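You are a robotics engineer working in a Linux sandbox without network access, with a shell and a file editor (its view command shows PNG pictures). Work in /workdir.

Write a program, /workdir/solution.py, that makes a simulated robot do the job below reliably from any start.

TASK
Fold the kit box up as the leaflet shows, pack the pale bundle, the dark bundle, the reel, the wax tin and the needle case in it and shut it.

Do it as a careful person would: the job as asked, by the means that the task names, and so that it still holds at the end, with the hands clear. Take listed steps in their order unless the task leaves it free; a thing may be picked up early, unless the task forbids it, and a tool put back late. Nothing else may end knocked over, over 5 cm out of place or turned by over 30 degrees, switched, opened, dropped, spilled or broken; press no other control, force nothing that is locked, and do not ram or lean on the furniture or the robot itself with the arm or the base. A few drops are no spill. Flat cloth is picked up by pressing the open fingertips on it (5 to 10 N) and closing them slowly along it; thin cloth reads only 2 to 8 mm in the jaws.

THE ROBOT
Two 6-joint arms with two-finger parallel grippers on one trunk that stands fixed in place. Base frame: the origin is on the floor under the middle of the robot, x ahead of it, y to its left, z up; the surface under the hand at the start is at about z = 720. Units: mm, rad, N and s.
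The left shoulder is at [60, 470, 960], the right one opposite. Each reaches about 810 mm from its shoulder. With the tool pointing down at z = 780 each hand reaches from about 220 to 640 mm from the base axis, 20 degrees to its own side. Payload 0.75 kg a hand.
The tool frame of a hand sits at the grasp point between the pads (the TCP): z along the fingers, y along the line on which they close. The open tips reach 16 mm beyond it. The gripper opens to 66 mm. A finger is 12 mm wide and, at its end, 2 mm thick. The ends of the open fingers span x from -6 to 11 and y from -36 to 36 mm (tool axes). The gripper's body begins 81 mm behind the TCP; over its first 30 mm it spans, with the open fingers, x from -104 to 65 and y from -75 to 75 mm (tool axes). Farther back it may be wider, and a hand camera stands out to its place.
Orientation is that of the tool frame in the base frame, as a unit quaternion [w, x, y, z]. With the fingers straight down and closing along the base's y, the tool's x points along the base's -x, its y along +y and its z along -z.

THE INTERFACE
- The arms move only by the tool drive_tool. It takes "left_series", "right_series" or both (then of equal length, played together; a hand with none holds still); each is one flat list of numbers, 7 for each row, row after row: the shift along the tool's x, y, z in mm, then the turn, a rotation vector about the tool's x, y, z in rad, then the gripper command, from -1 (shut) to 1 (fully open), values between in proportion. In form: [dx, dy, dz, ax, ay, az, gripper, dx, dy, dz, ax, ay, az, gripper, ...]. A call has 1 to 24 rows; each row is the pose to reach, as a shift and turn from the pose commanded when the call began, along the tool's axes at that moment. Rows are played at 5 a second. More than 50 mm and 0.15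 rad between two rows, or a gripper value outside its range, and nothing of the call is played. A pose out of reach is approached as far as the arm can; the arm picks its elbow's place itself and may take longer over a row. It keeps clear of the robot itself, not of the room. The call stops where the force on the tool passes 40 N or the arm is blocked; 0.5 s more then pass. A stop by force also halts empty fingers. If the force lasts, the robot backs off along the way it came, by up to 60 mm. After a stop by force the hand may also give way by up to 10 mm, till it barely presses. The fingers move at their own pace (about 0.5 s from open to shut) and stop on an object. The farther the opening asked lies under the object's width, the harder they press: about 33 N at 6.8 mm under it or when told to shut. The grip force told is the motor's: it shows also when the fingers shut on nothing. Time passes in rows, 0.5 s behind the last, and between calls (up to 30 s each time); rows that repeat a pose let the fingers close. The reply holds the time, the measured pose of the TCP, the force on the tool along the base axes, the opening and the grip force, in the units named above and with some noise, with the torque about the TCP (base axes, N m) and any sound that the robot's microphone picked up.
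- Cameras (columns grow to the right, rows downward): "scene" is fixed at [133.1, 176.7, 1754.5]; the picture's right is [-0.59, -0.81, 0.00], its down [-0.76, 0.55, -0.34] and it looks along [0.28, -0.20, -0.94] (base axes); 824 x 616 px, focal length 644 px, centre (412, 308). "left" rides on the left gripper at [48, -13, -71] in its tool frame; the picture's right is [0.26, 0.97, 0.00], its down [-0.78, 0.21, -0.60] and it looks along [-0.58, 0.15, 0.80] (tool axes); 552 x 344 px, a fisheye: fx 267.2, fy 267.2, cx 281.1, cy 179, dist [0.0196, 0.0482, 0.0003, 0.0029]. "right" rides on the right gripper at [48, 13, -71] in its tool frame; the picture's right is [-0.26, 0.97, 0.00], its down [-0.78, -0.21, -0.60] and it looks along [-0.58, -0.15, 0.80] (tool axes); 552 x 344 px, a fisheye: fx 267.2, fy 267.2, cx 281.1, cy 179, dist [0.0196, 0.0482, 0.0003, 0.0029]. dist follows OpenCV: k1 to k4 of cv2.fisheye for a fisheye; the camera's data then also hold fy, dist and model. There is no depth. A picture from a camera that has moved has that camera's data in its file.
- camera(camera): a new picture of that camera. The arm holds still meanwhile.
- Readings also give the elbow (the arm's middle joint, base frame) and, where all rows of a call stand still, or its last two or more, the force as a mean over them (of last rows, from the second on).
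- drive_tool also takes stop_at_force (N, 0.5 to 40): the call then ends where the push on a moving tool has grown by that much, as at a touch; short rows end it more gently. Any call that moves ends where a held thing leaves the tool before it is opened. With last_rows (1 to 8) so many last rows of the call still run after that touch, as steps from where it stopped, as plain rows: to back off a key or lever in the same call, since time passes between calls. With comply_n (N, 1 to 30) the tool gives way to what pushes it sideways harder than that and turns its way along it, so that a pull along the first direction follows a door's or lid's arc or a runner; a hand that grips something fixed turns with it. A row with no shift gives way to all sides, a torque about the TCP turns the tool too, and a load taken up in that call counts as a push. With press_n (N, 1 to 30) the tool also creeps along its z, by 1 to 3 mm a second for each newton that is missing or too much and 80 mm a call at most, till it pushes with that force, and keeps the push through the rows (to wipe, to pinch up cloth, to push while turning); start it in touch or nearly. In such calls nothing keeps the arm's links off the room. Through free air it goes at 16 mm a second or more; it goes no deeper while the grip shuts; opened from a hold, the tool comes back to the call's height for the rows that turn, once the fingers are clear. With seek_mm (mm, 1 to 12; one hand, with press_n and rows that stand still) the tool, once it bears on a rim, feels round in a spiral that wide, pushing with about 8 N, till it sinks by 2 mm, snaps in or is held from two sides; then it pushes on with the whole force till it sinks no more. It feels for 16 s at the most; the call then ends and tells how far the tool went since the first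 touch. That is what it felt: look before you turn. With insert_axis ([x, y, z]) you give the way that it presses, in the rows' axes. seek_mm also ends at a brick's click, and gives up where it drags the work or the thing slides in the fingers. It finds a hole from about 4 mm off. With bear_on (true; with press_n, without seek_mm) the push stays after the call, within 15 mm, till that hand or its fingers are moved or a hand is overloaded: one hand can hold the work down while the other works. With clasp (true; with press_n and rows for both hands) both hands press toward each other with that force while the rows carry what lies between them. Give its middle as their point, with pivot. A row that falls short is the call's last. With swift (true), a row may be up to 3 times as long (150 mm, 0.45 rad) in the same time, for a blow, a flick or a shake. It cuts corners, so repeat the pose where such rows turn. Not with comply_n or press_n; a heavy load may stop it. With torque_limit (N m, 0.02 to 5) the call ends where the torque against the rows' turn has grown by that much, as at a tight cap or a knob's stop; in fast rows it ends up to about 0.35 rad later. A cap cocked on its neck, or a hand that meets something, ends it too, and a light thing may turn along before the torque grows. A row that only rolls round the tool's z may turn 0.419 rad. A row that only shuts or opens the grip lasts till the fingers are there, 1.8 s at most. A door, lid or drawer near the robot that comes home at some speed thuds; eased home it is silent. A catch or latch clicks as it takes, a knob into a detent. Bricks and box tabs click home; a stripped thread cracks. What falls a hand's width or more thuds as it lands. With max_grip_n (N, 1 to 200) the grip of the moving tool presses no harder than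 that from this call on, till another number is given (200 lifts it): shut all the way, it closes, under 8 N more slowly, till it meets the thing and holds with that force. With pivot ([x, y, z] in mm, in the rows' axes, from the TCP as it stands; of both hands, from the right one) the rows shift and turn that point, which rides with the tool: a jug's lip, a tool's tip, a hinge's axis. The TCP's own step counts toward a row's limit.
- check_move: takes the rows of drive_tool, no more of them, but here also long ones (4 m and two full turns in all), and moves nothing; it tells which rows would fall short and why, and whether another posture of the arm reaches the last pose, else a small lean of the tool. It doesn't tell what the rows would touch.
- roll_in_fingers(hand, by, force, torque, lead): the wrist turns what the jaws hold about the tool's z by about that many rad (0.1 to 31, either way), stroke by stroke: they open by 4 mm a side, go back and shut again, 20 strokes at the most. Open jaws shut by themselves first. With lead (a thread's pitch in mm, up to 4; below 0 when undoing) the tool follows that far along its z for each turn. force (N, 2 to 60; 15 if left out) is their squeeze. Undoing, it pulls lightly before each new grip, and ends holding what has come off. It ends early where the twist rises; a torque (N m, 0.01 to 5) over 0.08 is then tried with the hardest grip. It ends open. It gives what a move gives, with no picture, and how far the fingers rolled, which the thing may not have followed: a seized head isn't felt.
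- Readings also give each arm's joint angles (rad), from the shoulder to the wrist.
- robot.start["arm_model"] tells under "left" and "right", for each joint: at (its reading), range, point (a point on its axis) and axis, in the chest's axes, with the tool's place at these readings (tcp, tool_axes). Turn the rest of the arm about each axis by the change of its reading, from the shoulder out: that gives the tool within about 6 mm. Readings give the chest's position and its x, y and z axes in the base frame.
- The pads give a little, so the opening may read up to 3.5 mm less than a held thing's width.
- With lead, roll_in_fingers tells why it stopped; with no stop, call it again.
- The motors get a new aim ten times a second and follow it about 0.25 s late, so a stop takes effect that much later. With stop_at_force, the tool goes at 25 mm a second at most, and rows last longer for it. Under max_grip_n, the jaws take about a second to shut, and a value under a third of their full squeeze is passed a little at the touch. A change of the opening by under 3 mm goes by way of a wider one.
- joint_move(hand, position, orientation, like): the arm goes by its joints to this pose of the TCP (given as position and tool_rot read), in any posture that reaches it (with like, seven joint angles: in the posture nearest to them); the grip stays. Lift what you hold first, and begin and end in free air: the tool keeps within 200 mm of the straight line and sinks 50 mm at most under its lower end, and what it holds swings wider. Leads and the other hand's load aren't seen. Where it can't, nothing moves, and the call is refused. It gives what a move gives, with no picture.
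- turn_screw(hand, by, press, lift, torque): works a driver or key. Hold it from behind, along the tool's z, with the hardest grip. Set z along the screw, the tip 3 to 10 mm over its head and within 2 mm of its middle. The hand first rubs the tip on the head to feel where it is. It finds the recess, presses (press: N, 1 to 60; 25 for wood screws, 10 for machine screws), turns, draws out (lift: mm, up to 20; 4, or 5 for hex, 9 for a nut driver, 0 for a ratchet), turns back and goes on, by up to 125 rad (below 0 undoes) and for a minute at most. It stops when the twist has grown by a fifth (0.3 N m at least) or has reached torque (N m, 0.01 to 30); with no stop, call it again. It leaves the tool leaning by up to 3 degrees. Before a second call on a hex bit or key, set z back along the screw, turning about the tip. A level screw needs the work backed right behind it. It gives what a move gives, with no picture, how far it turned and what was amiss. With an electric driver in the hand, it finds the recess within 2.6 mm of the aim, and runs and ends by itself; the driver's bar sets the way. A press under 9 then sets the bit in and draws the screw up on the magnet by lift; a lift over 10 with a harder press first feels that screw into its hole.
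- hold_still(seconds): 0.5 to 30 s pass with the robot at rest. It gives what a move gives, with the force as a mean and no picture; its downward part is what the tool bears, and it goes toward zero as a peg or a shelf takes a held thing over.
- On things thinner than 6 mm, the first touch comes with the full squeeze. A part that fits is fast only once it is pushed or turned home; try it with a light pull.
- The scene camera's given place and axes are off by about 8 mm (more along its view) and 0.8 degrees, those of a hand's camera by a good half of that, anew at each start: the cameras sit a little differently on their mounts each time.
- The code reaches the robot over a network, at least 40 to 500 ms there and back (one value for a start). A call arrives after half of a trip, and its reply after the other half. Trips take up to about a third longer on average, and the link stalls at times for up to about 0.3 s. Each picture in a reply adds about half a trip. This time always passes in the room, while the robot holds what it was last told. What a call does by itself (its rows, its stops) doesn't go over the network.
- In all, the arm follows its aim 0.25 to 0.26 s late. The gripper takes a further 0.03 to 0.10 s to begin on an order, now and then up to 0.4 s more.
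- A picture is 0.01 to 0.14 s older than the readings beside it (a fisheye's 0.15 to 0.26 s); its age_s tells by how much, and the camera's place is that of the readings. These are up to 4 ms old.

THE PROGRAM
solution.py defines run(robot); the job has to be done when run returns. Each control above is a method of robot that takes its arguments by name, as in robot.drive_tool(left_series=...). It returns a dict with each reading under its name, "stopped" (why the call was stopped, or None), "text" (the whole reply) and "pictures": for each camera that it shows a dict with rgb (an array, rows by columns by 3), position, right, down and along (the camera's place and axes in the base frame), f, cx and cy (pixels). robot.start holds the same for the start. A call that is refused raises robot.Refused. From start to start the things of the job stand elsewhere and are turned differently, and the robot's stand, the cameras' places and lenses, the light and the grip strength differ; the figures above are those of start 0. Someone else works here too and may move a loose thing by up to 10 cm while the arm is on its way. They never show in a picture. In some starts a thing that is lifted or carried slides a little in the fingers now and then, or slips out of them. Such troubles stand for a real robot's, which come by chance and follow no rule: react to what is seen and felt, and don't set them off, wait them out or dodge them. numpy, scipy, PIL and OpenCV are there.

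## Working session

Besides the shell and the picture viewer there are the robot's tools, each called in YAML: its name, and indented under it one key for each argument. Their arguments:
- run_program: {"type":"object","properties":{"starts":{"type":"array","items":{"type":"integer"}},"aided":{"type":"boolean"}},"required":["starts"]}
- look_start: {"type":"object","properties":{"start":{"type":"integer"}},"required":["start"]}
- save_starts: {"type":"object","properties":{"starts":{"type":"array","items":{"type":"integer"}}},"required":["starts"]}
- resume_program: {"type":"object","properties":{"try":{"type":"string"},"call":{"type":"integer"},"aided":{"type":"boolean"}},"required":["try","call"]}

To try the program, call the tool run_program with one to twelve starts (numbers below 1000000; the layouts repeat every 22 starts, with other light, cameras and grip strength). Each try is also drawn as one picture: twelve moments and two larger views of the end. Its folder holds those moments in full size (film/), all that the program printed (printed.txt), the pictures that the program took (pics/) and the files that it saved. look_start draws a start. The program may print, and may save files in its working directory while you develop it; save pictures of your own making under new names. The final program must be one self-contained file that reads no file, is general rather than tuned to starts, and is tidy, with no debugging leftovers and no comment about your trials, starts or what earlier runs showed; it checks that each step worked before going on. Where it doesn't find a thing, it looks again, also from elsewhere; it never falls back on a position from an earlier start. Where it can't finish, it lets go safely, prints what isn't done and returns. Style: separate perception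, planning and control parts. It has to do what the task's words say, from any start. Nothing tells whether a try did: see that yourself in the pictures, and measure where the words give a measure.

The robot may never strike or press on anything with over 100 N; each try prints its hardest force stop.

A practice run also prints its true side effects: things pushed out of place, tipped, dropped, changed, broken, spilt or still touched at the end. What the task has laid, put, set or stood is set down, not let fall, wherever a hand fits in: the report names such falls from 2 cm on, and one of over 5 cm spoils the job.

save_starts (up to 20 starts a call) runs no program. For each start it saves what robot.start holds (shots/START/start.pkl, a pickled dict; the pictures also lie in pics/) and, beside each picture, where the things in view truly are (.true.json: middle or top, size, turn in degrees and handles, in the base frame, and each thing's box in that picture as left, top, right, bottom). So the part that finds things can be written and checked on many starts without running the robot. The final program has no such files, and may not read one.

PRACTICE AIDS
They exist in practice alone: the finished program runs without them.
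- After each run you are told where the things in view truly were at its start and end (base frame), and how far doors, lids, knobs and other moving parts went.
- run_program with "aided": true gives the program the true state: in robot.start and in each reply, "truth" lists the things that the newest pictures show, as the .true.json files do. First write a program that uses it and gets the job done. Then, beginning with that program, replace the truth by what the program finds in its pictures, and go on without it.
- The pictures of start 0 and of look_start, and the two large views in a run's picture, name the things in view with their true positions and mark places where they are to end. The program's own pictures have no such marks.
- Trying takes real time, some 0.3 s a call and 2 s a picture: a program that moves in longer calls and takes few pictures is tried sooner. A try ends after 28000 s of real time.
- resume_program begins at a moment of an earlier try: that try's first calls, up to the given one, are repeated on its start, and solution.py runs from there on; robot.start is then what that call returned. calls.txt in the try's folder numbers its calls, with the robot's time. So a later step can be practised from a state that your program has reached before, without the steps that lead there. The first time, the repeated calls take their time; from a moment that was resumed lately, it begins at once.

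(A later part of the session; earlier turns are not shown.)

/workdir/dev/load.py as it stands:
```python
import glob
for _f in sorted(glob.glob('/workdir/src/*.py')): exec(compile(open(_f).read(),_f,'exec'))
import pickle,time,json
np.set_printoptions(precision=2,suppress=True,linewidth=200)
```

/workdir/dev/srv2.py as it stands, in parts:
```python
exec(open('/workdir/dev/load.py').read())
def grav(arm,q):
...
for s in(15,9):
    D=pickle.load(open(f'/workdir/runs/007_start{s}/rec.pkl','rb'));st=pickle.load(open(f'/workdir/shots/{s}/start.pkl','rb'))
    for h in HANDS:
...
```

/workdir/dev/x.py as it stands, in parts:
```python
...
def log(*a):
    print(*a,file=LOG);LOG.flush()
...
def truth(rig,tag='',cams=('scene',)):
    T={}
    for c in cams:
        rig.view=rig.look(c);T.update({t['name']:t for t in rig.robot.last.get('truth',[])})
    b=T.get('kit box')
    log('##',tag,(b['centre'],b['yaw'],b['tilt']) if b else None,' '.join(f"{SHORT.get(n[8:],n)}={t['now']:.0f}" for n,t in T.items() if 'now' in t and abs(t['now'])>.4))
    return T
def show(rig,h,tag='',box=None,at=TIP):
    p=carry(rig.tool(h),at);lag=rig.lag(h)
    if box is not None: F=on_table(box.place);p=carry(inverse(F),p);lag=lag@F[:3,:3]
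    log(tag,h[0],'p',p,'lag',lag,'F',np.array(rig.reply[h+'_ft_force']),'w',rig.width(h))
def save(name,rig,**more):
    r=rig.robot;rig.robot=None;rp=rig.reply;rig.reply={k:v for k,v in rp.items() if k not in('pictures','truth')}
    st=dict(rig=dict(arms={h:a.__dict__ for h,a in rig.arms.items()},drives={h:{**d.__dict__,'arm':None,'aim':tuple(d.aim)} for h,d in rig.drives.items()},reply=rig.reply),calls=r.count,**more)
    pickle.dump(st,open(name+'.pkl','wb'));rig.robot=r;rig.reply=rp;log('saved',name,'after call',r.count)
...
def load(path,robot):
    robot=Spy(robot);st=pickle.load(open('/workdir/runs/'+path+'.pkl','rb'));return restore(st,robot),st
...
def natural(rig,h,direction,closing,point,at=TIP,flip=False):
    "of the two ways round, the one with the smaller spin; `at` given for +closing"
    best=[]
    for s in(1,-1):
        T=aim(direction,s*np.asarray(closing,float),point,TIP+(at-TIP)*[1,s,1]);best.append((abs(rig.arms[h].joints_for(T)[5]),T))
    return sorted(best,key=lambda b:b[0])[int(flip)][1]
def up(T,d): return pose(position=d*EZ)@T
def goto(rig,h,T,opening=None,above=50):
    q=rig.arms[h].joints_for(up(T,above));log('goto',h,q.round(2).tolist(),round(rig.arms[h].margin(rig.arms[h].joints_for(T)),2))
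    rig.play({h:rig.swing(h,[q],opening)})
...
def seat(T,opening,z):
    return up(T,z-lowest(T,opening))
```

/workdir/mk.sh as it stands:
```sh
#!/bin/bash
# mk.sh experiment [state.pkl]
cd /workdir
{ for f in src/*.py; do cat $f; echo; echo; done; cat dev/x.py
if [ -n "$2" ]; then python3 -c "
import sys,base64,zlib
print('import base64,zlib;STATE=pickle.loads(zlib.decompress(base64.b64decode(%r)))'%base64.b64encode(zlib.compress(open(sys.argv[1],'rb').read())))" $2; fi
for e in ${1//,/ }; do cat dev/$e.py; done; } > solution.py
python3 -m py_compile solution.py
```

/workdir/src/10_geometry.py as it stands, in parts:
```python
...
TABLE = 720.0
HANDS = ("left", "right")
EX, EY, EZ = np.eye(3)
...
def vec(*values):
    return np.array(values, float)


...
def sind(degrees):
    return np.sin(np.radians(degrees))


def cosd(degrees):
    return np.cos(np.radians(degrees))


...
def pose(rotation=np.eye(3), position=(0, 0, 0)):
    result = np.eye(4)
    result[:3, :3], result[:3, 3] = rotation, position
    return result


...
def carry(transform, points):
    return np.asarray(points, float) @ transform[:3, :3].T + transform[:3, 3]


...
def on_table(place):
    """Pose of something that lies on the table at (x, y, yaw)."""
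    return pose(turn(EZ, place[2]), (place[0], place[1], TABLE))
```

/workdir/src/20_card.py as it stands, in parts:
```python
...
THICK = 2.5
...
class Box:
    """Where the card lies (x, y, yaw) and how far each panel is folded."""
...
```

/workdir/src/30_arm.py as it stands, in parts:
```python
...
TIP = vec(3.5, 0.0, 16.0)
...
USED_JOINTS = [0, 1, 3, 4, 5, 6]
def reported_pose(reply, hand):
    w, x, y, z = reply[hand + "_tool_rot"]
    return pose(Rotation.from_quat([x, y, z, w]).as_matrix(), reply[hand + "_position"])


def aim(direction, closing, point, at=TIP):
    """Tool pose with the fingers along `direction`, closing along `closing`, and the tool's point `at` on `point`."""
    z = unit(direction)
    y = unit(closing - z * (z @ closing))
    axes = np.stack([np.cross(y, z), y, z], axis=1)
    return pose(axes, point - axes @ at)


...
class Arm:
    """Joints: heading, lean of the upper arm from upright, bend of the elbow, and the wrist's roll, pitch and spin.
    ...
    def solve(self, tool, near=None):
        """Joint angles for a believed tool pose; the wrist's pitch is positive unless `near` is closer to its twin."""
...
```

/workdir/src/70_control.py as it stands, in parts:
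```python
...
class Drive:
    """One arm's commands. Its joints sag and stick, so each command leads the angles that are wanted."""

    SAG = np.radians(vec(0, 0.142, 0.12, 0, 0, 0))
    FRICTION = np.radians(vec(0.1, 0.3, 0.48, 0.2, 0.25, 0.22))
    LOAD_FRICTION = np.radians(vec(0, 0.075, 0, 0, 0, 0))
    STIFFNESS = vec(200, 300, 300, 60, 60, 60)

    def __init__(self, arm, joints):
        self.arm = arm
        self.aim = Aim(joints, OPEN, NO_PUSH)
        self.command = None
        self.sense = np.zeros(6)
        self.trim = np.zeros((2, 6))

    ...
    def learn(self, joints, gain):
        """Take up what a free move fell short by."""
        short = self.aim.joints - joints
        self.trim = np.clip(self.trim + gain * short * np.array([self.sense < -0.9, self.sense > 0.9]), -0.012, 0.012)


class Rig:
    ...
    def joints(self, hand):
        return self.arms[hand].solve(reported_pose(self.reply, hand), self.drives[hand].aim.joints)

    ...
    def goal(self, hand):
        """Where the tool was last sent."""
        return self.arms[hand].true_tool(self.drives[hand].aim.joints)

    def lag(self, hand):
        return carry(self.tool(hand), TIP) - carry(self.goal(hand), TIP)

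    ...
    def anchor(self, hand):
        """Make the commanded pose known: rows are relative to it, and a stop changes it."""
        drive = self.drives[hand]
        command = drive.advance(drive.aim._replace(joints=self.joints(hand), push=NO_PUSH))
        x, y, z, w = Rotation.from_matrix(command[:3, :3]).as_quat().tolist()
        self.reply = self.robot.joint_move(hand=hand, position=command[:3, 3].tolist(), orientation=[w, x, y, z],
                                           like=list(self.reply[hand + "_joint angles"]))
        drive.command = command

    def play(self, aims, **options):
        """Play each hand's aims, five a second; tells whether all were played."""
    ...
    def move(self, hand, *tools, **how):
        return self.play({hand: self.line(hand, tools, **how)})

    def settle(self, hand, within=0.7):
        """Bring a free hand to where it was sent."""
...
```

View /workdir/tmp/a.png

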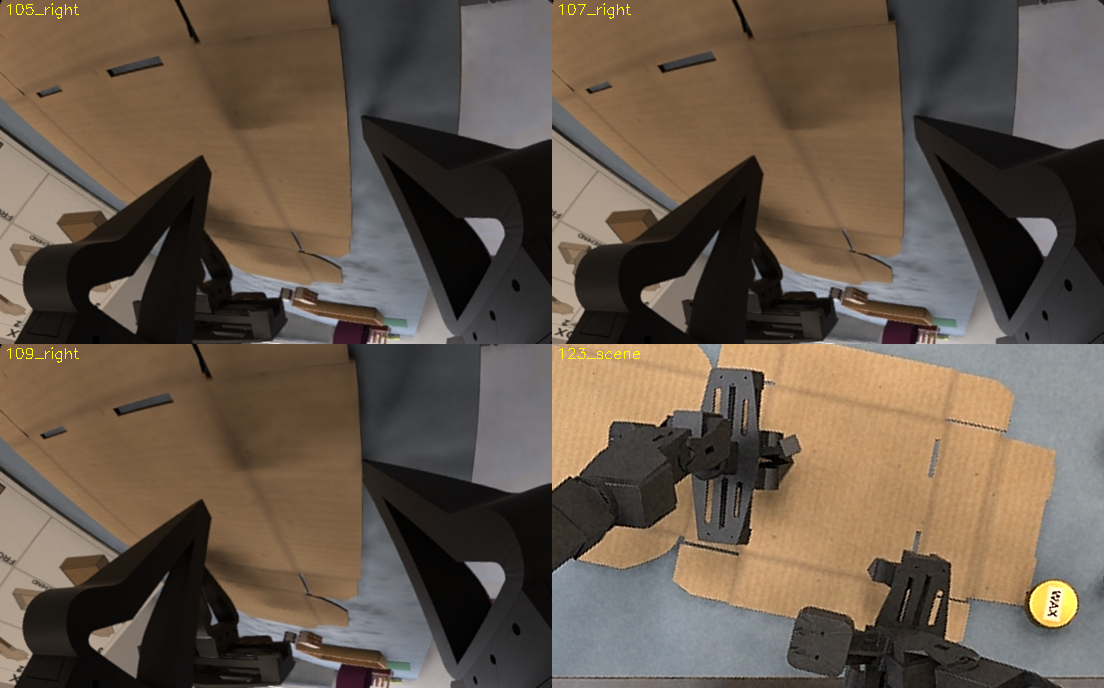

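```bash
cd /workdir; cat > dev/srv3.py <<'E'
exec(open('/workdir/dev/load.py').read())
np.set_printoptions(precision=3)
for s in(15,):
    D=pickle.load(open(f'/workdir/runs/007_start{s}/rec.pkl','rb'));st=pickle.load(open(f'/workdir/shots/{s}/start.pkl','rb'))
    for h in HANDS:
        arm=Arm(h,st);Q=[];J=[];C=[]
        for r in D['rec']:
            L=r['last'];q=arm.solve(reported_pose(L,h));Q.append(q);J.append(np.array(L[h+'_joint angles'])[USED_JOINTS]);C.append(arm.solve(pose(r['R'][h],r['p'][h]),q))
        Q,J,C=map(np.array,(Q,J,C));sg=np.array([-arm.side,1,1,-arm.side,1,-arm.side])
        d=np.degrees(Q-J*sg);print(h,d.mean(0),d.std(0))
        for i,r in enumerate(D['rec']):
            if r['tag']=='still' and h=='left' and i<80: print(r['last'][h+'_position'],r['last'][h+'_tool_rot'],r['last'][h+'_joint angles'])
        if h=='left':
            for i in range(96,131): print(D['rec'][i]['tag'],np.degrees(J[i]*sg-C[i])+d.mean(0),np.degrees(C[i]-C[i-1]))
E
python3 dev/srv3.py
```

```text
left [  0.004  11.203 -11.176   0.018  -0.04   -0.074] [0.044 0.044 0.055 0.193 0.078 0.22 ]
[395.9, 203.8, 821.5] [-0.011, 0.003, 1.0, 0.005] [0.668, 0.482, 0.0, 1.723, 0.007, 0.963, 0.656]
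[396.0, 203.6, 821.5] [-0.011, 0.003, 1.0, 0.005] [0.668, 0.482, 0.0, 1.721, 0.007, 0.963, 0.656]
[396.2, 203.5, 821.5] [-0.011, 0.003, 1.0, 0.005] [0.668, 0.482, 0.0, 1.721, 0.007, 0.963, 0.656]
still [ 0.118  1.069  0.32   0.4   -0.307 -0.103] [-0.  0. -0. -0.  0.  0.]
still [ 0.118  1.069  0.32   0.4   -0.192 -0.103] [ 0.  0.  0.  0.  0. -0.]
still [ 0.118  1.069  0.32   0.4   -0.192 -0.103] [ 0. -0. -0.  0.  0.  0.]
ramp [-0.048  0.96   0.7    0.499 -0.191  0.113] [ 0.167  0.109 -0.38  -0.099 -0.002 -0.56 ]
ramp [-0.048  1.174  0.678  0.409 -0.186  0.081] [-0.    -0.214 -0.035  0.09   0.225 -0.14 ]
ramp [-0.048  1.386  0.715  0.32  -0.24   0.221] [ 0.    -0.212 -0.038  0.089  0.226 -0.14 ]
ramp [-0.048  1.597  0.756  0.231 -0.238  0.246] [ 0.    -0.211 -0.04   0.089  0.227 -0.139]
ramp [-0.048  1.807  0.799  0.143 -0.467  0.27 ] [ 0.    -0.21  -0.043  0.088  0.228 -0.139]
ramp [-0.048  1.9    0.845  0.055 -0.525  0.352] [-0.    -0.208 -0.046  0.088  0.23  -0.139]
ramp [-0.048  2.107  0.893 -0.032 -0.469  0.262] [ 0.    -0.207 -0.048  0.087  0.231 -0.139]
ramp [-0.048  2.14   0.944 -0.003 -0.3    0.228] [-0.    -0.205 -0.051  0.086  0.232 -0.139]
ramp [-0.048  2.229  0.883 -0.032 -0.419  0.138] [ 0.    -0.204 -0.054  0.086  0.234 -0.138]
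ramp [-0.048  2.26   0.825 -0.003 -0.253  0.161] [ 0.    -0.202 -0.056  0.085  0.235 -0.138]
ramp [-0.048  2.06   0.884 -0.087 -0.374  0.242] [-0.    -0.201 -0.059  0.085  0.236 -0.138]
ramp [-0.048  2.03   0.946 -0.057 -0.21   0.15 ] [ 0.    -0.199 -0.062  0.084  0.237 -0.138]
ramp [-0.048  1.941  0.896 -0.025 -0.334  0.173] [-0.    -0.198 -0.064  0.083  0.238 -0.137]
ramp [-0.048  1.851  0.963 -0.051 -0.517  0.138] [ 0.    -0.196 -0.067  0.083  0.24  -0.137]
ramp [-0.048  1.816  1.033 -0.133 -0.528  0.275] [-0.    -0.195 -0.07   0.082  0.241 -0.137]
ramp [ 0.066  1.838  1.105 -0.1   -0.484  0.296] [ 0.    -0.193 -0.073  0.082  0.242 -0.137]
ramp [ 0.066  1.53   1.033 -0.018 -0.242  0.16 ] [-0.     0.193  0.073 -0.082 -0.242  0.137]
ramp [ 0.066  1.335  0.963  0.064 -0.001  0.023] [ 0.     0.195  0.07  -0.082 -0.241  0.137]
ramp [0.066 1.139 0.838 0.146 0.067 0.001] [-0.     0.196  0.067 -0.083 -0.24   0.137]
ramp [ 0.066  0.941  0.774  0.23  -0.039 -0.022] [ 0.     0.198  0.064 -0.083 -0.238  0.137]
ramp [ 0.066  0.742  0.712  0.199  0.027 -0.16 ] [ 0.     0.199  0.062 -0.084 -0.237  0.138]
ramp [ 0.066  0.541  0.653  0.227  0.034 -0.125] [ 0.     0.201  0.059 -0.085 -0.236  0.138]
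ramp [ 0.066  0.339  0.597  0.312  0.211 -0.264] [-0.     0.202  0.056 -0.085 -0.235  0.138]
ramp [ 0.066  0.249  0.543  0.283  0.101 -0.173] [ 0.     0.204  0.054 -0.086 -0.234  0.138]
ramp [ 0.066  0.216  0.492  0.255  0.047 -0.139] [ 0.     0.205  0.051 -0.086 -0.232  0.139]
ramp [ 0.066  0.296  0.443  0.227 -0.009 -0.163] [-0.     0.207  0.048 -0.087 -0.231  0.139]
ramp [ 0.066  0.317  0.398  0.257 -0.008 -0.188] [ 0.     0.208  0.046 -0.088 -0.23   0.139]
ramp [ 0.066  0.279  0.355  0.231  0.163 -0.041] [ 0.     0.21   0.043 -0.088 -0.228  0.139]
ramp [ 0.066  0.298  0.314  0.32   0.046 -0.18 ] [-0.     0.211  0.04  -0.089 -0.227  0.139]
ramp [ 0.066  0.2    0.334  0.18  -0.014 -0.148] [ 0.     0.212  0.038 -0.089 -0.226  0.14 ]
ramp [ 0.066  0.272  0.299  0.27   0.096 -0.288] [-0.     0.214  0.035 -0.09  -0.225  0.14 ]
jm [ 0.168  1.514 -0.208 -0.953  0.721  0.959] [-20.384 -23.874  46.057  30.272 -37.695 -85.128]
right [  0.014  11.229 -11.212   0.003  -0.037   0.069] [0.052 0.041 0.064 0.169 0.084 0.19 ]
```

```bash
cd /workdir; sed -i 's/STIFFNESS = vec(200, 300, 300, 60, 60, 60)/STIFFNESS = vec(60, 300, 300, 40, 50, 30)/' src/70_control.py
cat >> dev/x.py <<'E'
def pad(T,opening,inward):
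    "tip of the finger whose pad faces `inward`"
    return TIP-np.sign(T[:3,1]@inward)*opening/2*EY
def jshow(rig,h,tag=''):
    d=rig.drives[h];q=rig.joints(h);qc=rig.arms[h].solve(d.command,q)
    log('    ',tag,'short',np.degrees(d.aim.joints-q).round(2).tolist(),'lead',np.degrees(qc-q).round(2).tolist(),d.sense,rig.lag(h))
E
cat > dev/e6.py <<'E'
def run(robot):
    rig,st=load('009_start15/cal',robot);box=Box(st['place']);F=on_table(box.place);B=lambda *p:carry(F,vec(*p));D=lambda *d:F[:3,:3]@vec(*d)
    hold=seat(natural(rig,'left',D(.3,-.55,-1),D(1,0,0),B(10,35,0)),0,TABLE+THICK)
    goto(rig,'left',hold,0);rig.move('left',up(hold,8))
    for i in range(4):
        jshow(rig,'left');d=rig.drives['left'];goal,j=d.aim,rig.joints('left');d.learn(j,.6);d.aim=goal._replace(joints=j);rig.play({'left':[goal,goal]})
    show(rig,'left','hover',box)
    rig.move('left',hold,pace=4,push=-3*EZ);show(rig,'left','touch',box);rig.move('left',hold,hold,hold,push=-12*EZ);show(rig,'left','press',box)
    h='right';at=TIP-33*EY
    def tool(r,ang,a=20,b=20):
        return natural(rig,h,D(np.tan(np.radians(a)),np.tan(np.radians(b)),-1),D(cosd(a),0,sind(a)),B(-81.5-r*cosd(ang),-30,r*sind(ang)+1.25),at)
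    T=seat(tool(55,0),66,TABLE);p=pad(T,66,D(1,0,0));goto(rig,h,T,66);rig.move(h,up(T,8));rig.settle(h);show(rig,h,'hover',box,p)
    rig.move(h,T,pace=3,push=-1*EZ);show(rig,h,'down',box,p)
    for f in(2,4,6):
        rig.move(h,seat(tool(51,0),66,TABLE),seat(tool(51,0),66,TABLE),pace=2,push=-0*EZ+f*D(1,0,0));show(rig,h,'in',box,p)
    truth(rig,'in',('right',))
    for r,ang,f in((51,3,5),(51,6,5),(50,12,4),(48,20,3),(44,35,1),(40,60,0),(40,90,0)):
        rig.move(h,tool(r,ang),pace=2,push=f*D(1,0,0));show(rig,h,ang,box,p);truth(rig,ang,('right',))
    rig.move(h,tool(40,60),tool(45,30),tool(65,20),pace=6);truth(rig,'back',('right','scene'));show(rig,'left','holding',box)
    save('s1',rig,place=box.place)
E
./mk.sh e6
```

```text
(no output)
```

resume_program:
  try: "009_start15"
  call: 67
  aided: true

```text
start 15: the program ran to its end; ended at 179 s after 36 calls; force stops 0; side effects: kit box is still touched; picture: runs/011_start15/film.png
truly, at the start (base frame, mm): kit box middle [423.0, -22.0, 721.0], turned -12.0 degrees; pale bundle middle [467.0, 399.0, 732.0], turned -169.0 degrees; kit box inside top [423.0, -20.0, 723.0], turned -12.0 degrees; dark bundle middle [532.0, 443.0, 732.0], turned -21.0 degrees; reel middle [463.0, -301.0, 732.0], turned -7.0 degrees; wax tin middle [310.0, -220.0, 730.0], turned 170.0 degrees; needle case middle [333.0, -311.0, 729.0], turned -82.0 degrees; kit box wall top middle [393.0, -160.0, 721.0], turned to -0.0 degrees (shut 90.0, open 0.0); kit box inner wall middle [388.0, -188.0, 721.0], turned to -0.0 degrees (shut 90.0, open 0.0); kit box front wall middle [399.0, -132.0, 721.0], turned to -0.0 degrees (shut 90.0, open 0.0); kit box left front ear middle [295.0, -110.0, 721.0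], turned to -0.0 degrees (shut 90.0, open 0.0); kit box right front ear middle [504.0, -154.0, 721.0], turned to -0.0 degrees (shut 90.0, open 0.0); kit box left lid wing middle [374.0, 216.0, 721.0], turned to 0.0 degrees (shut 90.0, open 0.0); kit box left back ear middle [341.0, 110.0, 721.0], turned to 0.0 degrees (shut 90.0, open 0.0); kit box lid middle [468.0, 192.0, 721.0], turned to 0.0 degrees (shut 90.0, open 0.0); kit box back wall middle [446.0, 88.0, 721.0], turned to -0.0 degrees (shut 90.0, open 0.0)
truly, at the end (base frame, mm): kit box middle [426.0, -23.0, 721.0], turned -11.0 degrees; pale bundle middle [467.0, 399.0, 732.0], turned -169.0 degrees; kit box inside top [426.0, -22.0, 723.0], turned -11.0 degrees; dark bundle middle [532.0, 443.0, 732.0], turned -21.0 degrees; reel middle [463.0, -301.0, 732.0], turned -7.0 degrees; wax tin middle [310.0, -220.0, 730.0], turned 170.0 degrees; needle case middle [333.0, -311.0, 729.0], turned -82.0 degrees; kit box left side middle [321.0, -2.0, 722.0], turned to 1.0 degrees (shut 90.0, open 0.0); kit box back wall middle [448.0, 87.0, 721.0], turned to 0.1 degrees (shut 90.0, open 0.0); kit box left front ear middle [299.0, -113.0, 722.0], turned to -0.0 degrees (shut 90.0, open 0.0); kit box right side middle [531.0, -44.0, 721.0], turned to 0.0 degrees (shut 90.0, open 0.0); kit box right back ear middle [552.0, 66.0, 721.0], turned to 0.0 degrees (shut 90.0, open 0.0); kit box left back ear middle [343.0, 107.0, 722.0], turned to 0.0 degrees (shut 90.0, open 0.0); kit box front wall middle [404.0, -133.0, 722.0], turned to 0.0 degrees (shut 90.0, open 0.0); kit box wall top middle [398.0, -162.0, 722.0], turned to -0.0 degrees (shut 90.0, open 0.0); kit box lid middle [468.0, 192.0, 721.0], turned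 to -0.0 degrees (shut 90.0, open 0.0)
truly, parts that move: kit box wall top turns from 90 (shut) to 0 (open) degrees: -0 at the start, -0 to -0 on the way, -0 at the end; kit box inner wall turns from 90 (shut) to 0 (open) degrees: -0 at the start, -0 to -0 on the way, -0 at the end; kit box front wall turns from 90 (shut) to 0 (open) degrees: -0 at the start, -0 to -0 on the way, 0 at the end; kit box left front ear turns from 90 (shut) to 0 (open) degrees: -0 at the start, -0 to -0 on the way, -0 at the end; kit box right front ear turns from 90 (shut) to 0 (open) degrees: -0 at the start, -0 to -0 on the way, 0 at the end; kit box left lid wing turns from 90 (shut) to 0 (open) degrees: 0 at the start, 0 to 0 on the way, 0 at the end; kit box left back ear turns from 90 (shut) to 0 (open) degrees: 0 at the start, 0 to 0 on the way, 0 at the end; kit box lid turns from 90 (shut) to 0 (open) degrees: 0 at the start, 0 to 0 on the way, -0 at the end
```

```bash
cd /workdir; cat runs/011_*/log.txt
```

```text
goto left [-0.76, 0.96, 1.23, -0.6, 0.53, 1.37] 0.25
      short [0.17, 0.06, 0.16, -0.43, -0.29, 0.05] lead [0.12, -0.37, -0.74, -0.47, -0.41, 0.28] [-0.6  1.  -1.  -1.  -1.   1. ] [-1.3 -1.2  0.9]
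      short [0.05, -0.02, 0.06, 0.14, 0.22, -0.03] lead [0.14, -0.41, -0.02, -0.16, -0.07, 0.23] [ 1.  1.  1. -1. -1.  1.] [ 0.5 -0.9  0.5]
      short [0.03, -0.06, -0.06, -0.46, 0.02, 0.41] lead [0.15, -1.0, -0.1, -0.43, 0.21, 0.58] [ 1.   0.4  1.   1.   1.  -0. ] [-0.4  0.9 -1.3]
      short [0.01, -0.02, -0.03, -0.05, -0.12, -0.34] lead [0.15, -2.13, -0.83, -0.26, 0.08, -0.09] [ 1. -1. -1. -1.  1.  1.] [-0.7  0.2 -0.5]
hover l p [ 9.8 35.1 13.3] lag [-0.2  0.1  0.1] F [ 2.4 -1.  -4.8] w 0.0
touch l p [10.3 35.4  5.4] lag [0.3 0.4 0.1] F [-8.2  7.3  8.4] w 0.0
press l p [10.8 35.2  5. ] lag [ 0.8  0.2 -0.3] F [-6.5  5.3 15.6] w 0.0
goto right [1.16, 0.74, 1.59, -0.58, 0.45, 0.21] 0.16
hover r p [-137.6  -31.     9.7] lag [-1.1 -1.1 -0.6] F [-0.6 -2.6  0.7] w 66.1
down r p [-137.4  -29.8    2.1] lag [-1.   0.3  0.1] F [-3.5 -8.1  7.2] w 65.8
in r p [-131.4  -30.1    2.1] lag [ 1.1 -0.1 -0. ] F [-5.8 -8.2  3.6] w 66.1
in r p [-131.3  -30.2    2.2] lag [ 1.3 -0.2 -0.1] F [-7.6 -3.7  4.9] w 66.1
in r p [-130.5  -30.3    2. ] lag [ 2.  -0.5 -0.2] F [-8.4 -0.9  3.5] w 66.1
## in ([424.0, -23.0, 721.0], -12.0, 0) 
3 r p [-128.9  -31.4    3.5] lag [ 3.5 -1.7 -0.4] F [-2.2  9.2 -8.5] w 66.1
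## 3 ([426.0, -23.0, 721.0], -11.0, 0) sL=2
6 r p [-109.1  -39.2    7.2] lag [ 23.  -10.3   0.9] F [ 2.3  4.5 -7.4] w 66.1
## 6 ([426.0, -23.0, 721.0], -11.0, 0) sL=1
12 r p [-111.7  -38.8   10.8] lag [18.6 -9.7 -0.6] F [ 1.7  3.2 -6.9] w 66.1
## 12 ([426.0, -23.0, 721.0], -11.0, 0) sL=1
20 r p [-112.2  -36.1   17.7] lag [14.3 -6.9  0.2] F [-0.3  1.1 -6.3] w 66.1
## 20 ([426.0, -23.0, 721.0], -11.0, 0) sL=1
35 r p [-113.4  -33.2   26. ] lag [ 4.2 -3.3 -0.4] F [ 0.4  2.2 -6.2] w 66.1
## 35 ([426.0, -23.0, 721.0], -11.0, 0) sL=1
60 r p [-102.2  -31.2   35.6] lag [-0.7 -1.1 -0.4] F [ 0.7  0.  -7.4] w 66.1
## 60 ([426.0, -23.0, 721.0], -11.0, 0) sL=1
90 r p [-82.3 -31.2  41.8] lag [-0.8 -1.2  0.5] F [-4.3 -7.4  2.1] w 66.1
## 90 ([426.0, -23.0, 721.0], -11.0, 0) sL=1
## back ([426.0, -23.0, 721.0], -11.0, 0) sL=1
holding l p [12.3 35.8  5.2] lag [ 2.3  0.8 -0.1] F [-3.1  3.7 15.6] w 0.0
saved s1 after call 103
```

```bash
cd /workdir; sed -i "s/={t\['now'\]:.0f}/={t['now']:.1f}/" dev/x.py
cat > dev/e6.py <<'E'
def run(robot):
    rig,st=load('009_start15/cal',robot);box=Box(st['place']);F=on_table(box.place);B=lambda *p:carry(F,vec(*p));D=lambda *d:F[:3,:3]@vec(*d)
    hold=seat(natural(rig,'left',D(.3,-.55,-1),D(1,0,0),B(10,20,0)),0,TABLE+THICK)
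    goto(rig,'left',hold,0);rig.move('left',up(hold,8));rig.settle('left')
    rig.move('left',hold,pace=4,push=-3*EZ);rig.move('left',hold,hold,hold,push=-20*EZ);show(rig,'left','press',box)
    h='right';at=TIP-33*EY
    def tool(r,ang,a=30,b=0):
        return natural(rig,h,D(np.tan(np.radians(a)),np.tan(np.radians(b)),-1),D(cosd(a),0,sind(a)),B(-81.5-r*cosd(ang),-10,r*sind(ang)+1.25),at)
    T=seat(tool(55,0),66,TABLE);p=pad(T,66,D(1,0,0));goto(rig,h,T,66);rig.move(h,up(T,8));rig.settle(h);show(rig,h,'hover',box,p)
    rig.move(h,T,pace=3,push=-1*EZ);show(rig,h,'down',box,p)
    save('s0',rig,place=box.place)
    E=seat(tool(51,0),66,TABLE)
    for k in range(3):
        for f in(3,6):
            rig.move(h,E,E,pace=2,push=f*D(1,0,0));show(rig,h,'in',box,p)
        truth(rig,'in',('right',))
        for z in(1,2,3,4.5,6,8):
            rig.move(h,up(E,z),pace=2,push=6*D(1,0,0));show(rig,h,z,box,p);A=truth(rig,z,('right',))
            if rig.lag(h)@D(1,0,0)>12: break
        else: break
        rig.move(h,up(T,12));rig.move(h,up(T,8));rig.settle(h);rig.move(h,T,pace=3,push=-1*EZ);show(rig,h,'down',box,p)
    save('s1',rig,place=box.place)
E
./mk.sh e6
```

```text
(no output)
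```

resume_program:
  try: "009_start15"
  call: 67
  aided: true

```text
start 15: the program ran to its end; ended at 194 s after 61 calls; force stops 0; side effects: kit box is still touched; picture: runs/012_start15/film.png
truly, at the start (base frame, mm): kit box middle [423.0, -22.0, 721.0], turned -12.0 degrees; pale bundle middle [467.0, 399.0, 732.0], turned -169.0 degrees; kit box inside top [423.0, -20.0, 723.0], turned -12.0 degrees; dark bundle middle [532.0, 443.0, 732.0], turned -21.0 degrees; reel middle [463.0, -301.0, 732.0], turned -7.0 degrees; wax tin middle [310.0, -220.0, 730.0], turned 170.0 degrees; needle case middle [333.0, -311.0, 729.0], turned -82.0 degrees; kit box wall top middle [393.0, -160.0, 721.0], turned to -0.0 degrees (shut 90.0, open 0.0); kit box inner wall middle [388.0, -188.0, 721.0], turned to -0.0 degrees (shut 90.0, open 0.0); kit box front wall middle [399.0, -132.0, 721.0], turned to -0.0 degrees (shut 90.0, open 0.0); kit box left front ear middle [295.0, -110.0, 721.0], turned to -0.0 degrees (shut 90.0, open 0.0); kit box right front ear middle [504.0, -154.0, 721.0], turned to -0.0 degrees (shut 90.0, open 0.0); kit box left lid wing middle [374.0, 216.0, 721.0], turned to 0.0 degrees (shut 90.0, open 0.0); kit box left back ear middle [341.0, 110.0, 721.0], turned to 0.0 degrees (shut 90.0, open 0.0); kit box lid middle [468.0, 192.0, 721.0], turned to 0.0 degrees (shut 90.0, open 0.0); kit box back wall middle [446.0, 88.0, 721.0], turned to -0.0 degrees (shut 90.0, open 0.0)
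truly, at the end (base frame, mm): kit box middle [424.0, -22.0, 721.0], turned -12.0 degrees; pale bundle middle [467.0, 399.0, 732.0], turned -169.0 degrees; kit box inside top [424.0, -21.0, 723.0], turned -12.0 degrees; dark bundle middle [532.0, 443.0, 732.0], turned -21.0 degrees; reel middle [463.0, -301.0, 732.0], turned -7.0 degrees; wax tin middle [310.0, -220.0, 730.0], turned 170.0 degrees; needle case middle [333.0, -311.0, 729.0], turned -82.0 degrees; kit box left side middle [319.0, 0.0, 721.0], turned to 0.0 degrees (shut 90.0, open 0.0); kit box back wall middle [447.0, 88.0, 721.0], turned to 0.1 degrees (shut 90.0, open 0.0); kit box right side middle [529.0, -44.0, 721.0], turned to 0.1 degrees (shut 90.0, open 0.0); kit box left front ear middle [296.0, -110.0, 722.0], turned to -0.0 degrees (shut 90.0, open 0.0); kit box left back ear middle [342.0, 109.0, 722.0], turned to 0.1 degrees (shut 90.0, open 0.0); kit box right back ear middle [551.0, 65.0, 722.0], turned to 0.1 degrees (shut 90.0, open 0.0); kit box front wall middle [401.0, -132.0, 722.0], turned to 0.2 degrees (shut 90.0, open 0.0); kit box wall top middle [395.0, -161.0, 722.0], turned to -0.0 degrees (shut 90.0, open 0.0); kit box right front ear middle [505.0, -154.0, 722.0], turned to -0.0 degrees (shut 90.0, open 0.0)
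truly, parts that move: kit box wall top turns from 90 (shut) to 0 (open) degrees: -0 at the start, -0 to -0 on the way, -0 at the end; kit box inner wall turns from 90 (shut) to 0 (open) degrees: -0 at the start, -0 to -0 on the way, -0 at the end; kit box front wall turns from 90 (shut) to 0 (open) degrees: -0 at the start, -0 to 0.2 on the way, 0.2 at the end; kit box left front ear turns from 90 (shut) to 0 (open) degrees: -0 at the start, -0 to -0 on the way, -0 at the end; kit box right front ear turns from 90 (shut) to 0 (open) degrees: -0 at the start, -0 to -0 on the way, -0 at the end; kit box left lid wing turns from 90 (shut) to 0 (open) degrees: 0 at the start, 0 to 0 on the way, 0 at the end; kit box left back ear turns from 90 (shut) to 0 (open) degrees: 0 at the start, 0 to 0.1 on the way, 0.1 at the end; kit box lid turns from 90 (shut) to 0 (open) degrees: 0 at the start, 0 to 0 on the way, 0 at the end
```

```bash
cd /workdir; cat runs/012_*/log.txt
```

```text
goto left [-0.79, 0.98, 1.18, -0.56, 0.54, 1.31] 0.26
press l p [10.7 21.5  5. ] lag [ 0.7  1.5 -0.2] F [-4.1  5.3 21.4] w 0.0
goto right [1.27, 0.97, 1.16, -0.6, 1.04, 0.21] 0.29
hover r p [-137.    -9.4    8.8] lag [-0.4  0.5 -0.2] F [-2.8 -5.4  2.5] w 66.1
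down r p [-136.6   -9.4    0.5] lag [-0.1  0.5 -0.6] F [ -3.5 -10.4   4.1] w 66.1
saved s0 after call 80
in r p [-131.9   -9.2    1.3] lag [0.6 0.7 0.3] F [-6.2 -4.5  3.3] w 66.1
in r p [-131.6   -8.4    1.7] lag [0.9 1.4 0.7] F [-10.6  -8.7   3.7] w 66.1
## in ([423.0, -22.0, 721.0], -12.0, 0) 
1 r p [-131.5   -8.6    2. ] lag [1.  1.4 0.1] F [-4.1 11.8 -6.3] w 66.1
## 1 ([423.0, -22.0, 721.0], -12.0, 0) 
2 r p [-99.1 -17.8   5.4] lag [33.2 -9.3  2.8] F [ 4.9 11.8 -7.7] w 66.1
## 2 ([423.0, -22.0, 721.0], -12.0, 0) 
down r p [-135.5  -11.6    0.5] lag [ 1.  -1.6 -0.5] F [-4.8 -7.6  7.6] w 65.8
in r p [-131.8  -11.8    0.6] lag [ 0.7 -1.5 -0.3] F [-7.1 -8.7  4.2] w 66.1
in r p [-131.5  -11.7    0.5] lag [ 0.9 -1.6 -0.4] F [-11.7  -9.4   5.4] w 66.1
## in ([423.0, -22.0, 721.0], -12.0, 0) 
1 r p [-131.4  -11.6    0.6] lag [ 1.  -1.4 -1.3] F [-4.6 12.3 -8.6] w 66.1
## 1 ([423.0, -22.0, 721.0], -12.0, 0) 
2 r p [-131.4  -11.6    0.8] lag [ 1.  -1.4 -2.1] F [-3.5 14.4 -7.5] w 66.1
## 2 ([423.0, -22.0, 721.0], -12.0, 0) 
3 r p [-131.3  -11.7    2.8] lag [ 1.1 -1.6 -1.1] F [-1.8 15.4 -7.1] w 66.1
## 3 ([423.0, -22.0, 721.0], -12.0, 0) sL=1.3
4.5 r p [-127.8  -12.4    4. ] lag [ 4.6 -2.4 -1.3] F [ 0.3 10.  -7. ] w 66.1
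## 4.5 ([423.0, -22.0, 721.0], -12.0, 0) 
6 r p [-102.6  -18.6    6.6] lag [29.7 -9.8 -0. ] F [ 4.3  9.9 -7.1] w 66.1
## 6 ([423.0, -22.0, 721.0], -12.0, 0) 
down r p [-136.5  -10.5    0.3] lag [ 0.  -0.6 -0.7] F [-3.2 -7.8  4.7] w 66.1
in r p [-131.3  -11.7    1. ] lag [ 1.2 -1.6  0.1] F [ -7.4 -11.1   4.1] w 66.1
in r p [-130.9  -10.4    0.9] lag [ 1.5 -0.3  0.1] F [-8.9 -0.8  2. ] w 66.1
## in ([424.0, -22.0, 721.0], -12.0, 0) 
1 r p [-131.   -11.6    1.1] lag [ 1.5 -1.5 -0.8] F [-6.3  8.1 -6.3] w 66.1
## 1 ([424.0, -22.0, 721.0], -12.0, 0) 
2 r p [-102.7  -17.3    5.7] lag [29.5 -8.5  3.2] F [ 5.6 12.7 -6.4] w 66.1
## 2 ([424.0, -22.0, 721.0], -12.0, 0) 
down r p [-136.6   -9.6    0.4] lag [-0.1  0.5 -0.7] F [-2.5 -9.5  4.4] w 66.1
saved s1 after call 128
```

```bash
cd /workdir; cat > dev/e7.py <<'E'
def run(robot):
    rig,st=load('012_start15/s0',robot);box=Box(st['place']);F=on_table(box.place);B=lambda *p:carry(F,vec(*p));D=lambda *d:F[:3,:3]@vec(*d)
    h='right';at=TIP-33*EY
    def tool(r,ang,a=30,b=0):
        return natural(rig,h,D(np.tan(np.radians(a)),np.tan(np.radians(b)),-1),D(cosd(a),0,sind(a)),B(-81.5-r*cosd(ang),-30,r*sind(ang)+1.25),at)
    rig.move(h,up(rig.goal(h),10))
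    for a,f in((5,2),(5,4),(10,2),(10,4),(20,2),(5,7),(40,2)):
        T=seat(tool(55,0,a),66,TABLE);p=pad(T,66,D(1,0,0));rig.move(h,up(T,8));rig.settle(h)
        rig.move(h,T,pace=3,push=-2*EZ);E=seat(tool(51,0,a),66,TABLE)
        rig.move(h,E,E,pace=2,push=f*D(1,0,0)-1*EZ);show(rig,h,(a,f),box,p)
        rig.move(h,pose(position=D(1,0,9))@E,pace=3,push=f*D(1,0,0));show(rig,h,'  up',box,p);A=truth(rig,'',('right',))
        if A['kit box left side']['now']>4: break
        rig.move(h,up(T,12))
    save('s1',rig,place=box.place,a=a)
E
./mk.sh e7
```

```text
(no output)
```

resume_program:
  try: "012_start15"
  call: 80
  aided: true

```text
start 15: the program ran to its end; ended at 175 s after 18 calls; force stops 0; side effects: kit box is still touched; kit box left side is still touched; picture: runs/013_start15/film.png
truly, at the start (base frame, mm): kit box middle [423.0, -22.0, 721.0], turned -12.0 degrees; pale bundle middle [467.0, 399.0, 732.0], turned -169.0 degrees; kit box inside top [423.0, -20.0, 723.0], turned -12.0 degrees; dark bundle middle [532.0, 443.0, 732.0], turned -21.0 degrees; reel middle [463.0, -301.0, 732.0], turned -7.0 degrees; wax tin middle [310.0, -220.0, 730.0], turned 170.0 degrees; needle case middle [333.0, -311.0, 729.0], turned -82.0 degrees; kit box wall top middle [393.0, -160.0, 721.0], turned to -0.0 degrees (shut 90.0, open 0.0); kit box inner wall middle [388.0, -188.0, 721.0], turned to -0.0 degrees (shut 90.0, open 0.0); kit box front wall middle [399.0, -132.0, 721.0], turned to -0.0 degrees (shut 90.0, open 0.0); kit box left front ear middle [295.0, -110.0, 721.0], turned to -0.0 degrees (shut 90.0, open 0.0); kit box right front ear middle [504.0, -154.0, 721.0], turned to -0.0 degrees (shut 90.0, open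 0.0); kit box left lid wing middle [374.0, 216.0, 721.0], turned to 0.0 degrees (shut 90.0, open 0.0); kit box left back ear middle [341.0, 110.0, 721.0], turned to 0.0 degrees (shut 90.0, open 0.0); kit box lid middle [468.0, 192.0, 721.0], turned to 0.0 degrees (shut 90.0, open 0.0); kit box back wall middle [446.0, 88.0, 721.0], turned to -0.0 degrees (shut 90.0, open 0.0)
truly, at the end (base frame, mm): kit box middle [423.0, -22.0, 721.0], turned -12.0 degrees; pale bundle middle [467.0, 399.0, 732.0], turned -169.0 degrees; kit box inside top [423.0, -21.0, 723.0], turned -12.0 degrees; dark bundle middle [532.0, 443.0, 732.0], turned -21.0 degrees; reel middle [463.0, -301.0, 732.0], turned -7.0 degrees; wax tin middle [310.0, -220.0, 730.0], turned 170.0 degrees; needle case middle [333.0, -311.0, 729.0], turned -82.0 degrees; kit box left side middle [318.0, 0.0, 725.0], turned to 8.0 degrees (shut 90.0, open 0.0); kit box left front ear middle [295.0, -110.0, 725.0], turned to -0.0 degrees (shut 90.0, open 0.0); kit box back wall middle [446.0, 88.0, 721.0], turned to 0.1 degrees (shut 90.0, open 0.0); kit box right side middle [528.0, -44.0, 721.0], turned to 0.1 degrees (shut 90.0, open 0.0); kit box right back ear middle [551.0, 65.0, 721.0], turned to 0.1 degrees (shut 90.0, open 0.0); kit box front wall middle [400.0, -132.0, 722.0], turned to 0.0 degrees (shut 90.0, open 0.0); kit box left back ear middle [342.0, 109.0, 725.0], turned to 0.1 degrees (shut 90.0, open 0.0); kit box wall top middle [394.0, -160.0, 722.0], turned to -0.0 degrees (shut 90.0, open 0.0); kit box right front ear middle [504.0, -155.0, 722.0], turned to -0.0 degrees (shut 90.0, open 0.0)
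truly, parts that move: kit box wall top turns from 90 (shut) to 0 (open) degrees: -0 at the start, -0 to -0 on the way, -0 at the end; kit box inner wall turns from 90 (shut) to 0 (open) degrees: -0 at the start, -0 to -0 on the way, -0 at the end; kit box front wall turns from 90 (shut) to 0 (open) degrees: -0 at the start, -0 to -0 on the way, 0 at the end; kit box left front ear turns from 90 (shut) to 0 (open) degrees: -0 at the start, -0 to -0 on the way, -0 at the end; kit box right front ear turns from 90 (shut) to 0 (open) degrees: -0 at the start, -0 to -0 on the way, -0 at the end; kit box left lid wing turns from 90 (shut) to 0 (open) degrees: 0 at the start, 0 to 0 on the way, 0 at the end; kit box left back ear turns from 90 (shut) to 0 (open) degrees: 0 at the start, 0 to 0.1 on the way, 0.1 at the end; kit box lid turns from 90 (shut) to 0 (open) degrees: 0 at the start, 0 to 0 on the way, 0 at the end
```

```bash
cd /workdir; cat runs/013_*/log.txt; head -3 runs/012_*/calls.txt
```

```text
(5, 2) r p [-135.2  -31.7   -0.4] lag [-2.6 -1.4 -0.7] F [-7.5 -9.1  6.2] w 66.1
  up r p [-122.7  -33.7    9.3] lag [ 8.8 -4.1  0.2] F [ 0.1  0.6 -6.6] w 66.1
##  ([423.0, -22.0, 721.0], -12.0, 0) sL=0.9
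(5, 4) r p [-131.7  -30.5   -0.3] lag [ 0.8 -0.3 -0.4] F [-10.2  -9.2   5.5] w 66.1
  up r p [-131.3  -30.8    5.9] lag [ 0.2 -0.8 -3.2] F [-2.8  4.1 -8.5] w 66.1
##  ([423.0, -22.0, 721.0], -12.0, 0) sL=8.0
saved s1 after call 98
1 0.8 s joint_move
2 1.7 s joint_move
3 4.1 s drive_tool
```

```bash
cd /workdir; cat > dev/e7.py <<'E'
def run(robot):
    rig,st=load('013_start15/s1',robot);box=Box(st['place']);F=on_table(box.place);B=lambda *p:carry(F,vec(*p));D=lambda *d:F[:3,:3]@vec(*d)
    h='right';at=TIP-33*EY
    def tool(r,ang,a=5,b=0,y=-30):
        return natural(rig,h,D(np.tan(np.radians(a)),np.tan(np.radians(b)),-1),D(cosd(a),0,sind(a)),B(-81.5-r*cosd(ang),y,r*sind(ang)+1.25),at)
    p=pad(rig.goal(h),66,D(1,0,0))
    rig.robot.hold_still(seconds=3);truth(rig,'wait',('right',))
    for r,ang,f,a in((51,16,4,5),(50,25,3,5),(48,35,1,5)):
        rig.move(h,tool(r,ang,a),pace=3,push=f*D(1,0,0));show(rig,h,ang,box,p);truth(rig,ang,('right',))
    rig.move(h,tool(62,25),pace=3);truth(rig,'release',('right',))
    rig.move(h,tool(62,5),pace=3);rig.move(h,tool(40,8,15),pace=3);show(rig,h,'under',box,p);truth(rig,'under',('right',))
    for ang in(30,45,60):
        rig.move(h,tool(42,ang-8,15),pace=3);show(rig,h,ang,box,p);truth(rig,ang,('right',))
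    rig.move(h,tool(55,30,15),pace=3);truth(rig,'release',('right',))
    for ang in(60,75,90):
        rig.move(h,tool(42,ang-8,15),pace=3);show(rig,h,ang,box,p);truth(rig,ang,('right',))
    rig.move(h,tool(55,40,15),pace=3);truth(rig,'release',('right',))
    rig.robot.hold_still(seconds=10);truth(rig,'wait',('right',))
    for ang in(90,105,120):
        rig.move(h,tool(42,ang-8,25),pace=3);show(rig,h,ang,box,p);truth(rig,ang,('right',))
    rig.move(h,tool(42,90,25),tool(55,55,15),pace=3);truth(rig,'release',('right',))
    rig.robot.hold_still(seconds=10);truth(rig,'wait',('right','scene'))
    save('s1',rig,place=box.place)
E
./mk.sh e7
```

```text
(no output)
```

resume_program:
  try: "013_start15"
  call: 98
  aided: true

```text
start 15: the program ran to its end; ended at 238 s after 42 calls; force stops 0; side effects: kit box is still touched; picture: runs/014_start15/film.png
truly, at the start (base frame, mm): kit box middle [423.0, -22.0, 721.0], turned -12.0 degrees; pale bundle middle [467.0, 399.0, 732.0], turned -169.0 degrees; kit box inside top [423.0, -20.0, 723.0], turned -12.0 degrees; dark bundle middle [532.0, 443.0, 732.0], turned -21.0 degrees; reel middle [463.0, -301.0, 732.0], turned -7.0 degrees; wax tin middle [310.0, -220.0, 730.0], turned 170.0 degrees; needle case middle [333.0, -311.0, 729.0], turned -82.0 degrees; kit box wall top middle [393.0, -160.0, 721.0], turned to -0.0 degrees (shut 90.0, open 0.0); kit box inner wall middle [388.0, -188.0, 721.0], turned to -0.0 degrees (shut 90.0, open 0.0); kit box front wall middle [399.0, -132.0, 721.0], turned to -0.0 degrees (shut 90.0, open 0.0); kit box left front ear middle [295.0, -110.0, 721.0], turned to -0.0 degrees (shut 90.0, open 0.0); kit box right front ear middle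 [504.0, -154.0, 721.0], turned to -0.0 degrees (shut 90.0, open 0.0); kit box left lid wing middle [374.0, 216.0, 721.0], turned to 0.0 degrees (shut 90.0, open 0.0); kit box left back ear middle [341.0, 110.0, 721.0], turned to 0.0 degrees (shut 90.0, open 0.0); kit box lid middle [468.0, 192.0, 721.0], turned to 0.0 degrees (shut 90.0, open 0.0); kit box back wall middle [446.0, 88.0, 721.0], turned to -0.0 degrees (shut 90.0, open 0.0)
truly, at the end (base frame, mm): kit box middle [427.0, -20.0, 721.0], turned -12.0 degrees; pale bundle middle [467.0, 399.0, 732.0], turned -169.0 degrees; kit box inside top [427.0, -18.0, 723.0], turned -12.0 degrees; dark bundle middle [532.0, 443.0, 732.0], turned -21.0 degrees; reel middle [463.0, -301.0, 732.0], turned -7.0 degrees; wax tin middle [310.0, -220.0, 730.0], turned 170.0 degrees; needle case middle [333.0, -311.0, 729.0], turned -82.0 degrees; kit box left side middle [322.0, 2.0, 722.0], turned to 0.1 degrees (shut 90.0, open 0.0); kit box back wall middle [450.0, 90.0, 721.0], turned to 0.1 degrees (shut 90.0, open 0.0); kit box right side middle [532.0, -41.0, 722.0], turned to 0.1 degrees (shut 90.0, open 0.0); kit box left front ear middle [299.0, -108.0, 722.0], turned to -0.0 degrees (shut 90.0, open 0.0); kit box right back ear middle [555.0, 68.0, 722.0], turned to 0.1 degrees (shut 90.0, open 0.0); kit box front wall middle [404.0, -130.0, 721.0], turned to -0.0 degrees (shut 90.0, open 0.0); kit box left back ear middle [345.0, 112.0, 722.0], turned to 0.1 degrees (shut 90.0, open 0.0); kit box wall top middle [398.0, -158.0, 722.0], turned to -0.0 degrees (shut 90.0, open 0.0); kit box right front ear middle [509.0, -152.0, 722.0], turned to -0.0 degrees (shut 90.0, open 0.0)
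truly, parts that move: kit box wall top turns from 90 (shut) to 0 (open) degrees: -0 at the start, -0 to -0 on the way, -0 at the end; kit box inner wall turns from 90 (shut) to 0 (open) degrees: -0 at the start, -0 to -0 on the way, -0 at the end; kit box front wall turns from 90 (shut) to 0 (open) degrees: -0 at the start, -0 to -0 on the way, -0 at the end; kit box left front ear turns from 90 (shut) to 0 (open) degrees: -0 at the start, -0 to -0 on the way, -0 at the end; kit box right front ear turns from 90 (shut) to 0 (open) degrees: -0 at the start, -0 to -0 on the way, -0 at the end; kit box left lid wing turns from 90 (shut) to 0 (open) degrees: 0 at the start, 0 to 0 on the way, 0 at the end; kit box left back ear turns from 90 (shut) to 0 (open) degrees: 0 at the start, 0 to 0.1 on the way, 0.1 at the end; kit box lid turns from 90 (shut) to 0 (open) degrees: 0 at the start, 0 to 0 on the way, 0 at the end
```

```bash
cd /workdir; cat runs/014_*/log.txt
```

```text
## wait ([423.0, -22.0, 721.0], -12.0, 0) sL=8.9
16 r p [-130.7  -31.2   10.4] lag [-0.1 -1.1 -4.8] F [ -2.    6.4 -10.2] w 66.1
## 16 ([423.0, -22.0, 721.0], -12.0, 0) sL=12.8
25 r p [-111.4  -34.2   21.5] lag [15.4 -5.  -0.6] F [ 2.   2.  -8.2] w 66.1
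## 25 ([423.0, -22.0, 721.0], -12.0, 0) 
35 r p [-112.5  -37.8   23.3] lag [ 8.3 -8.2 -5.5] F [ -0.2  -3.8 -11.8] w 66.1
## 35 ([423.0, -23.0, 721.0], -12.0, 0) 
## release ([423.0, -23.0, 721.0], -12.0, 0) 
under r p [-120.9  -30.6    7.6] lag [ 0.2 -0.6  0.7] F [ 6.4 12.6 -7.2] w 66.1
## under ([423.0, -23.0, 721.0], -12.0, 0) 
30 r p [-121.9  -33.    15. ] lag [-1.4 -3.  -2.1] F [ 2.6  5.6 -6.4] w 66.1
## 30 ([423.0, -23.0, 721.0], -12.0, 0) 
45 r p [-120.6  -29.2   24.1] lag [-5.5  1.1 -2.5] F [-0.2  4.  -7.7] w 66.1
## 45 ([423.0, -23.0, 721.0], -12.0, 0) 
60 r p [-119.7  -28.9   29.6] lag [-12.3   1.8  -5. ] F [-1.2  2.9 -8.8] w 66.1
## 60 ([423.0, -23.0, 721.0], -12.0, 0) 
## release ([423.0, -23.0, 721.0], -12.0, 0) 
60 r p [-120.7  -28.8   32.8] lag [-13.2   1.2  -1.9] F [-10.3 -12.5   1.7] w 66.1
## 60 ([423.0, -23.0, 721.0], -12.0, 0) 
75 r p [-118.2  -29.8   33.9] lag [-20.1   0.5  -6.5] F [ -6.6  -1.4 -10.2] w 66.1
## 75 ([423.0, -23.0, 721.0], -12.0, 0) 
90 r p [-114.4  -28.    35.5] lag [-26.9   2.4  -7.8] F [-15.5 -15.3  -1.4] w 66.1
## 90 ([425.0, -21.0, 721.0], -12.0, 0) 
## release ([425.0, -21.0, 721.0], -12.0, 0) 
## wait ([425.0, -21.0, 721.0], -12.0, 0) 
90 r p [-99.2 -31.4  37.2] lag [-11.7  -1.4  -5.9] F [-5.3 -3.4  0.7] w 66.1
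## 90 ([425.0, -21.0, 721.0], -12.0, 0) 
105 r p [-97.4 -27.5  38.7] lag [-20.8   2.1  -4.7] F [-12.1 -11.7   2.1] w 66.1
## 105 ([425.0, -21.0, 721.0], -12.0, 0) 
120 r p [-93.4 -23.6  38.7] lag [-27.5   6.   -2. ] F [-16.2 -13.6   4.5] w 66.1
## 120 ([427.0, -20.0, 721.0], -12.0, 0) 
## release ([427.0, -20.0, 721.0], -12.0, 0) 
## wait ([427.0, -20.0, 721.0], -12.0, 0) 
saved s1 after call 140
```

```bash
cd /workdir; ls runs/014_*/pics | grep png | tr '\n' ' '; python3 dev/tile.py --c 400,0 --s 0.75 14 3 $(ls runs/014_*/pics | grep png | sed -n '1,4p;9p' | cut -c1-3) $(ls runs/014_*/pics | grep scene.png | tail -1 | cut -c1-3)
```

```text
125_right.png 127_right.png 129_right.png 131_right.png 134_right.png 136_right.png 139_right.png 141_right.png 144_right.png 146_right.png 148_right.png 150_right.png 152_right.png 154_right.png 157_right.png 159_right.png 162_right.png 164_right.png 166_right.png 168_right.png 171_right.png 172_scene.png 
```

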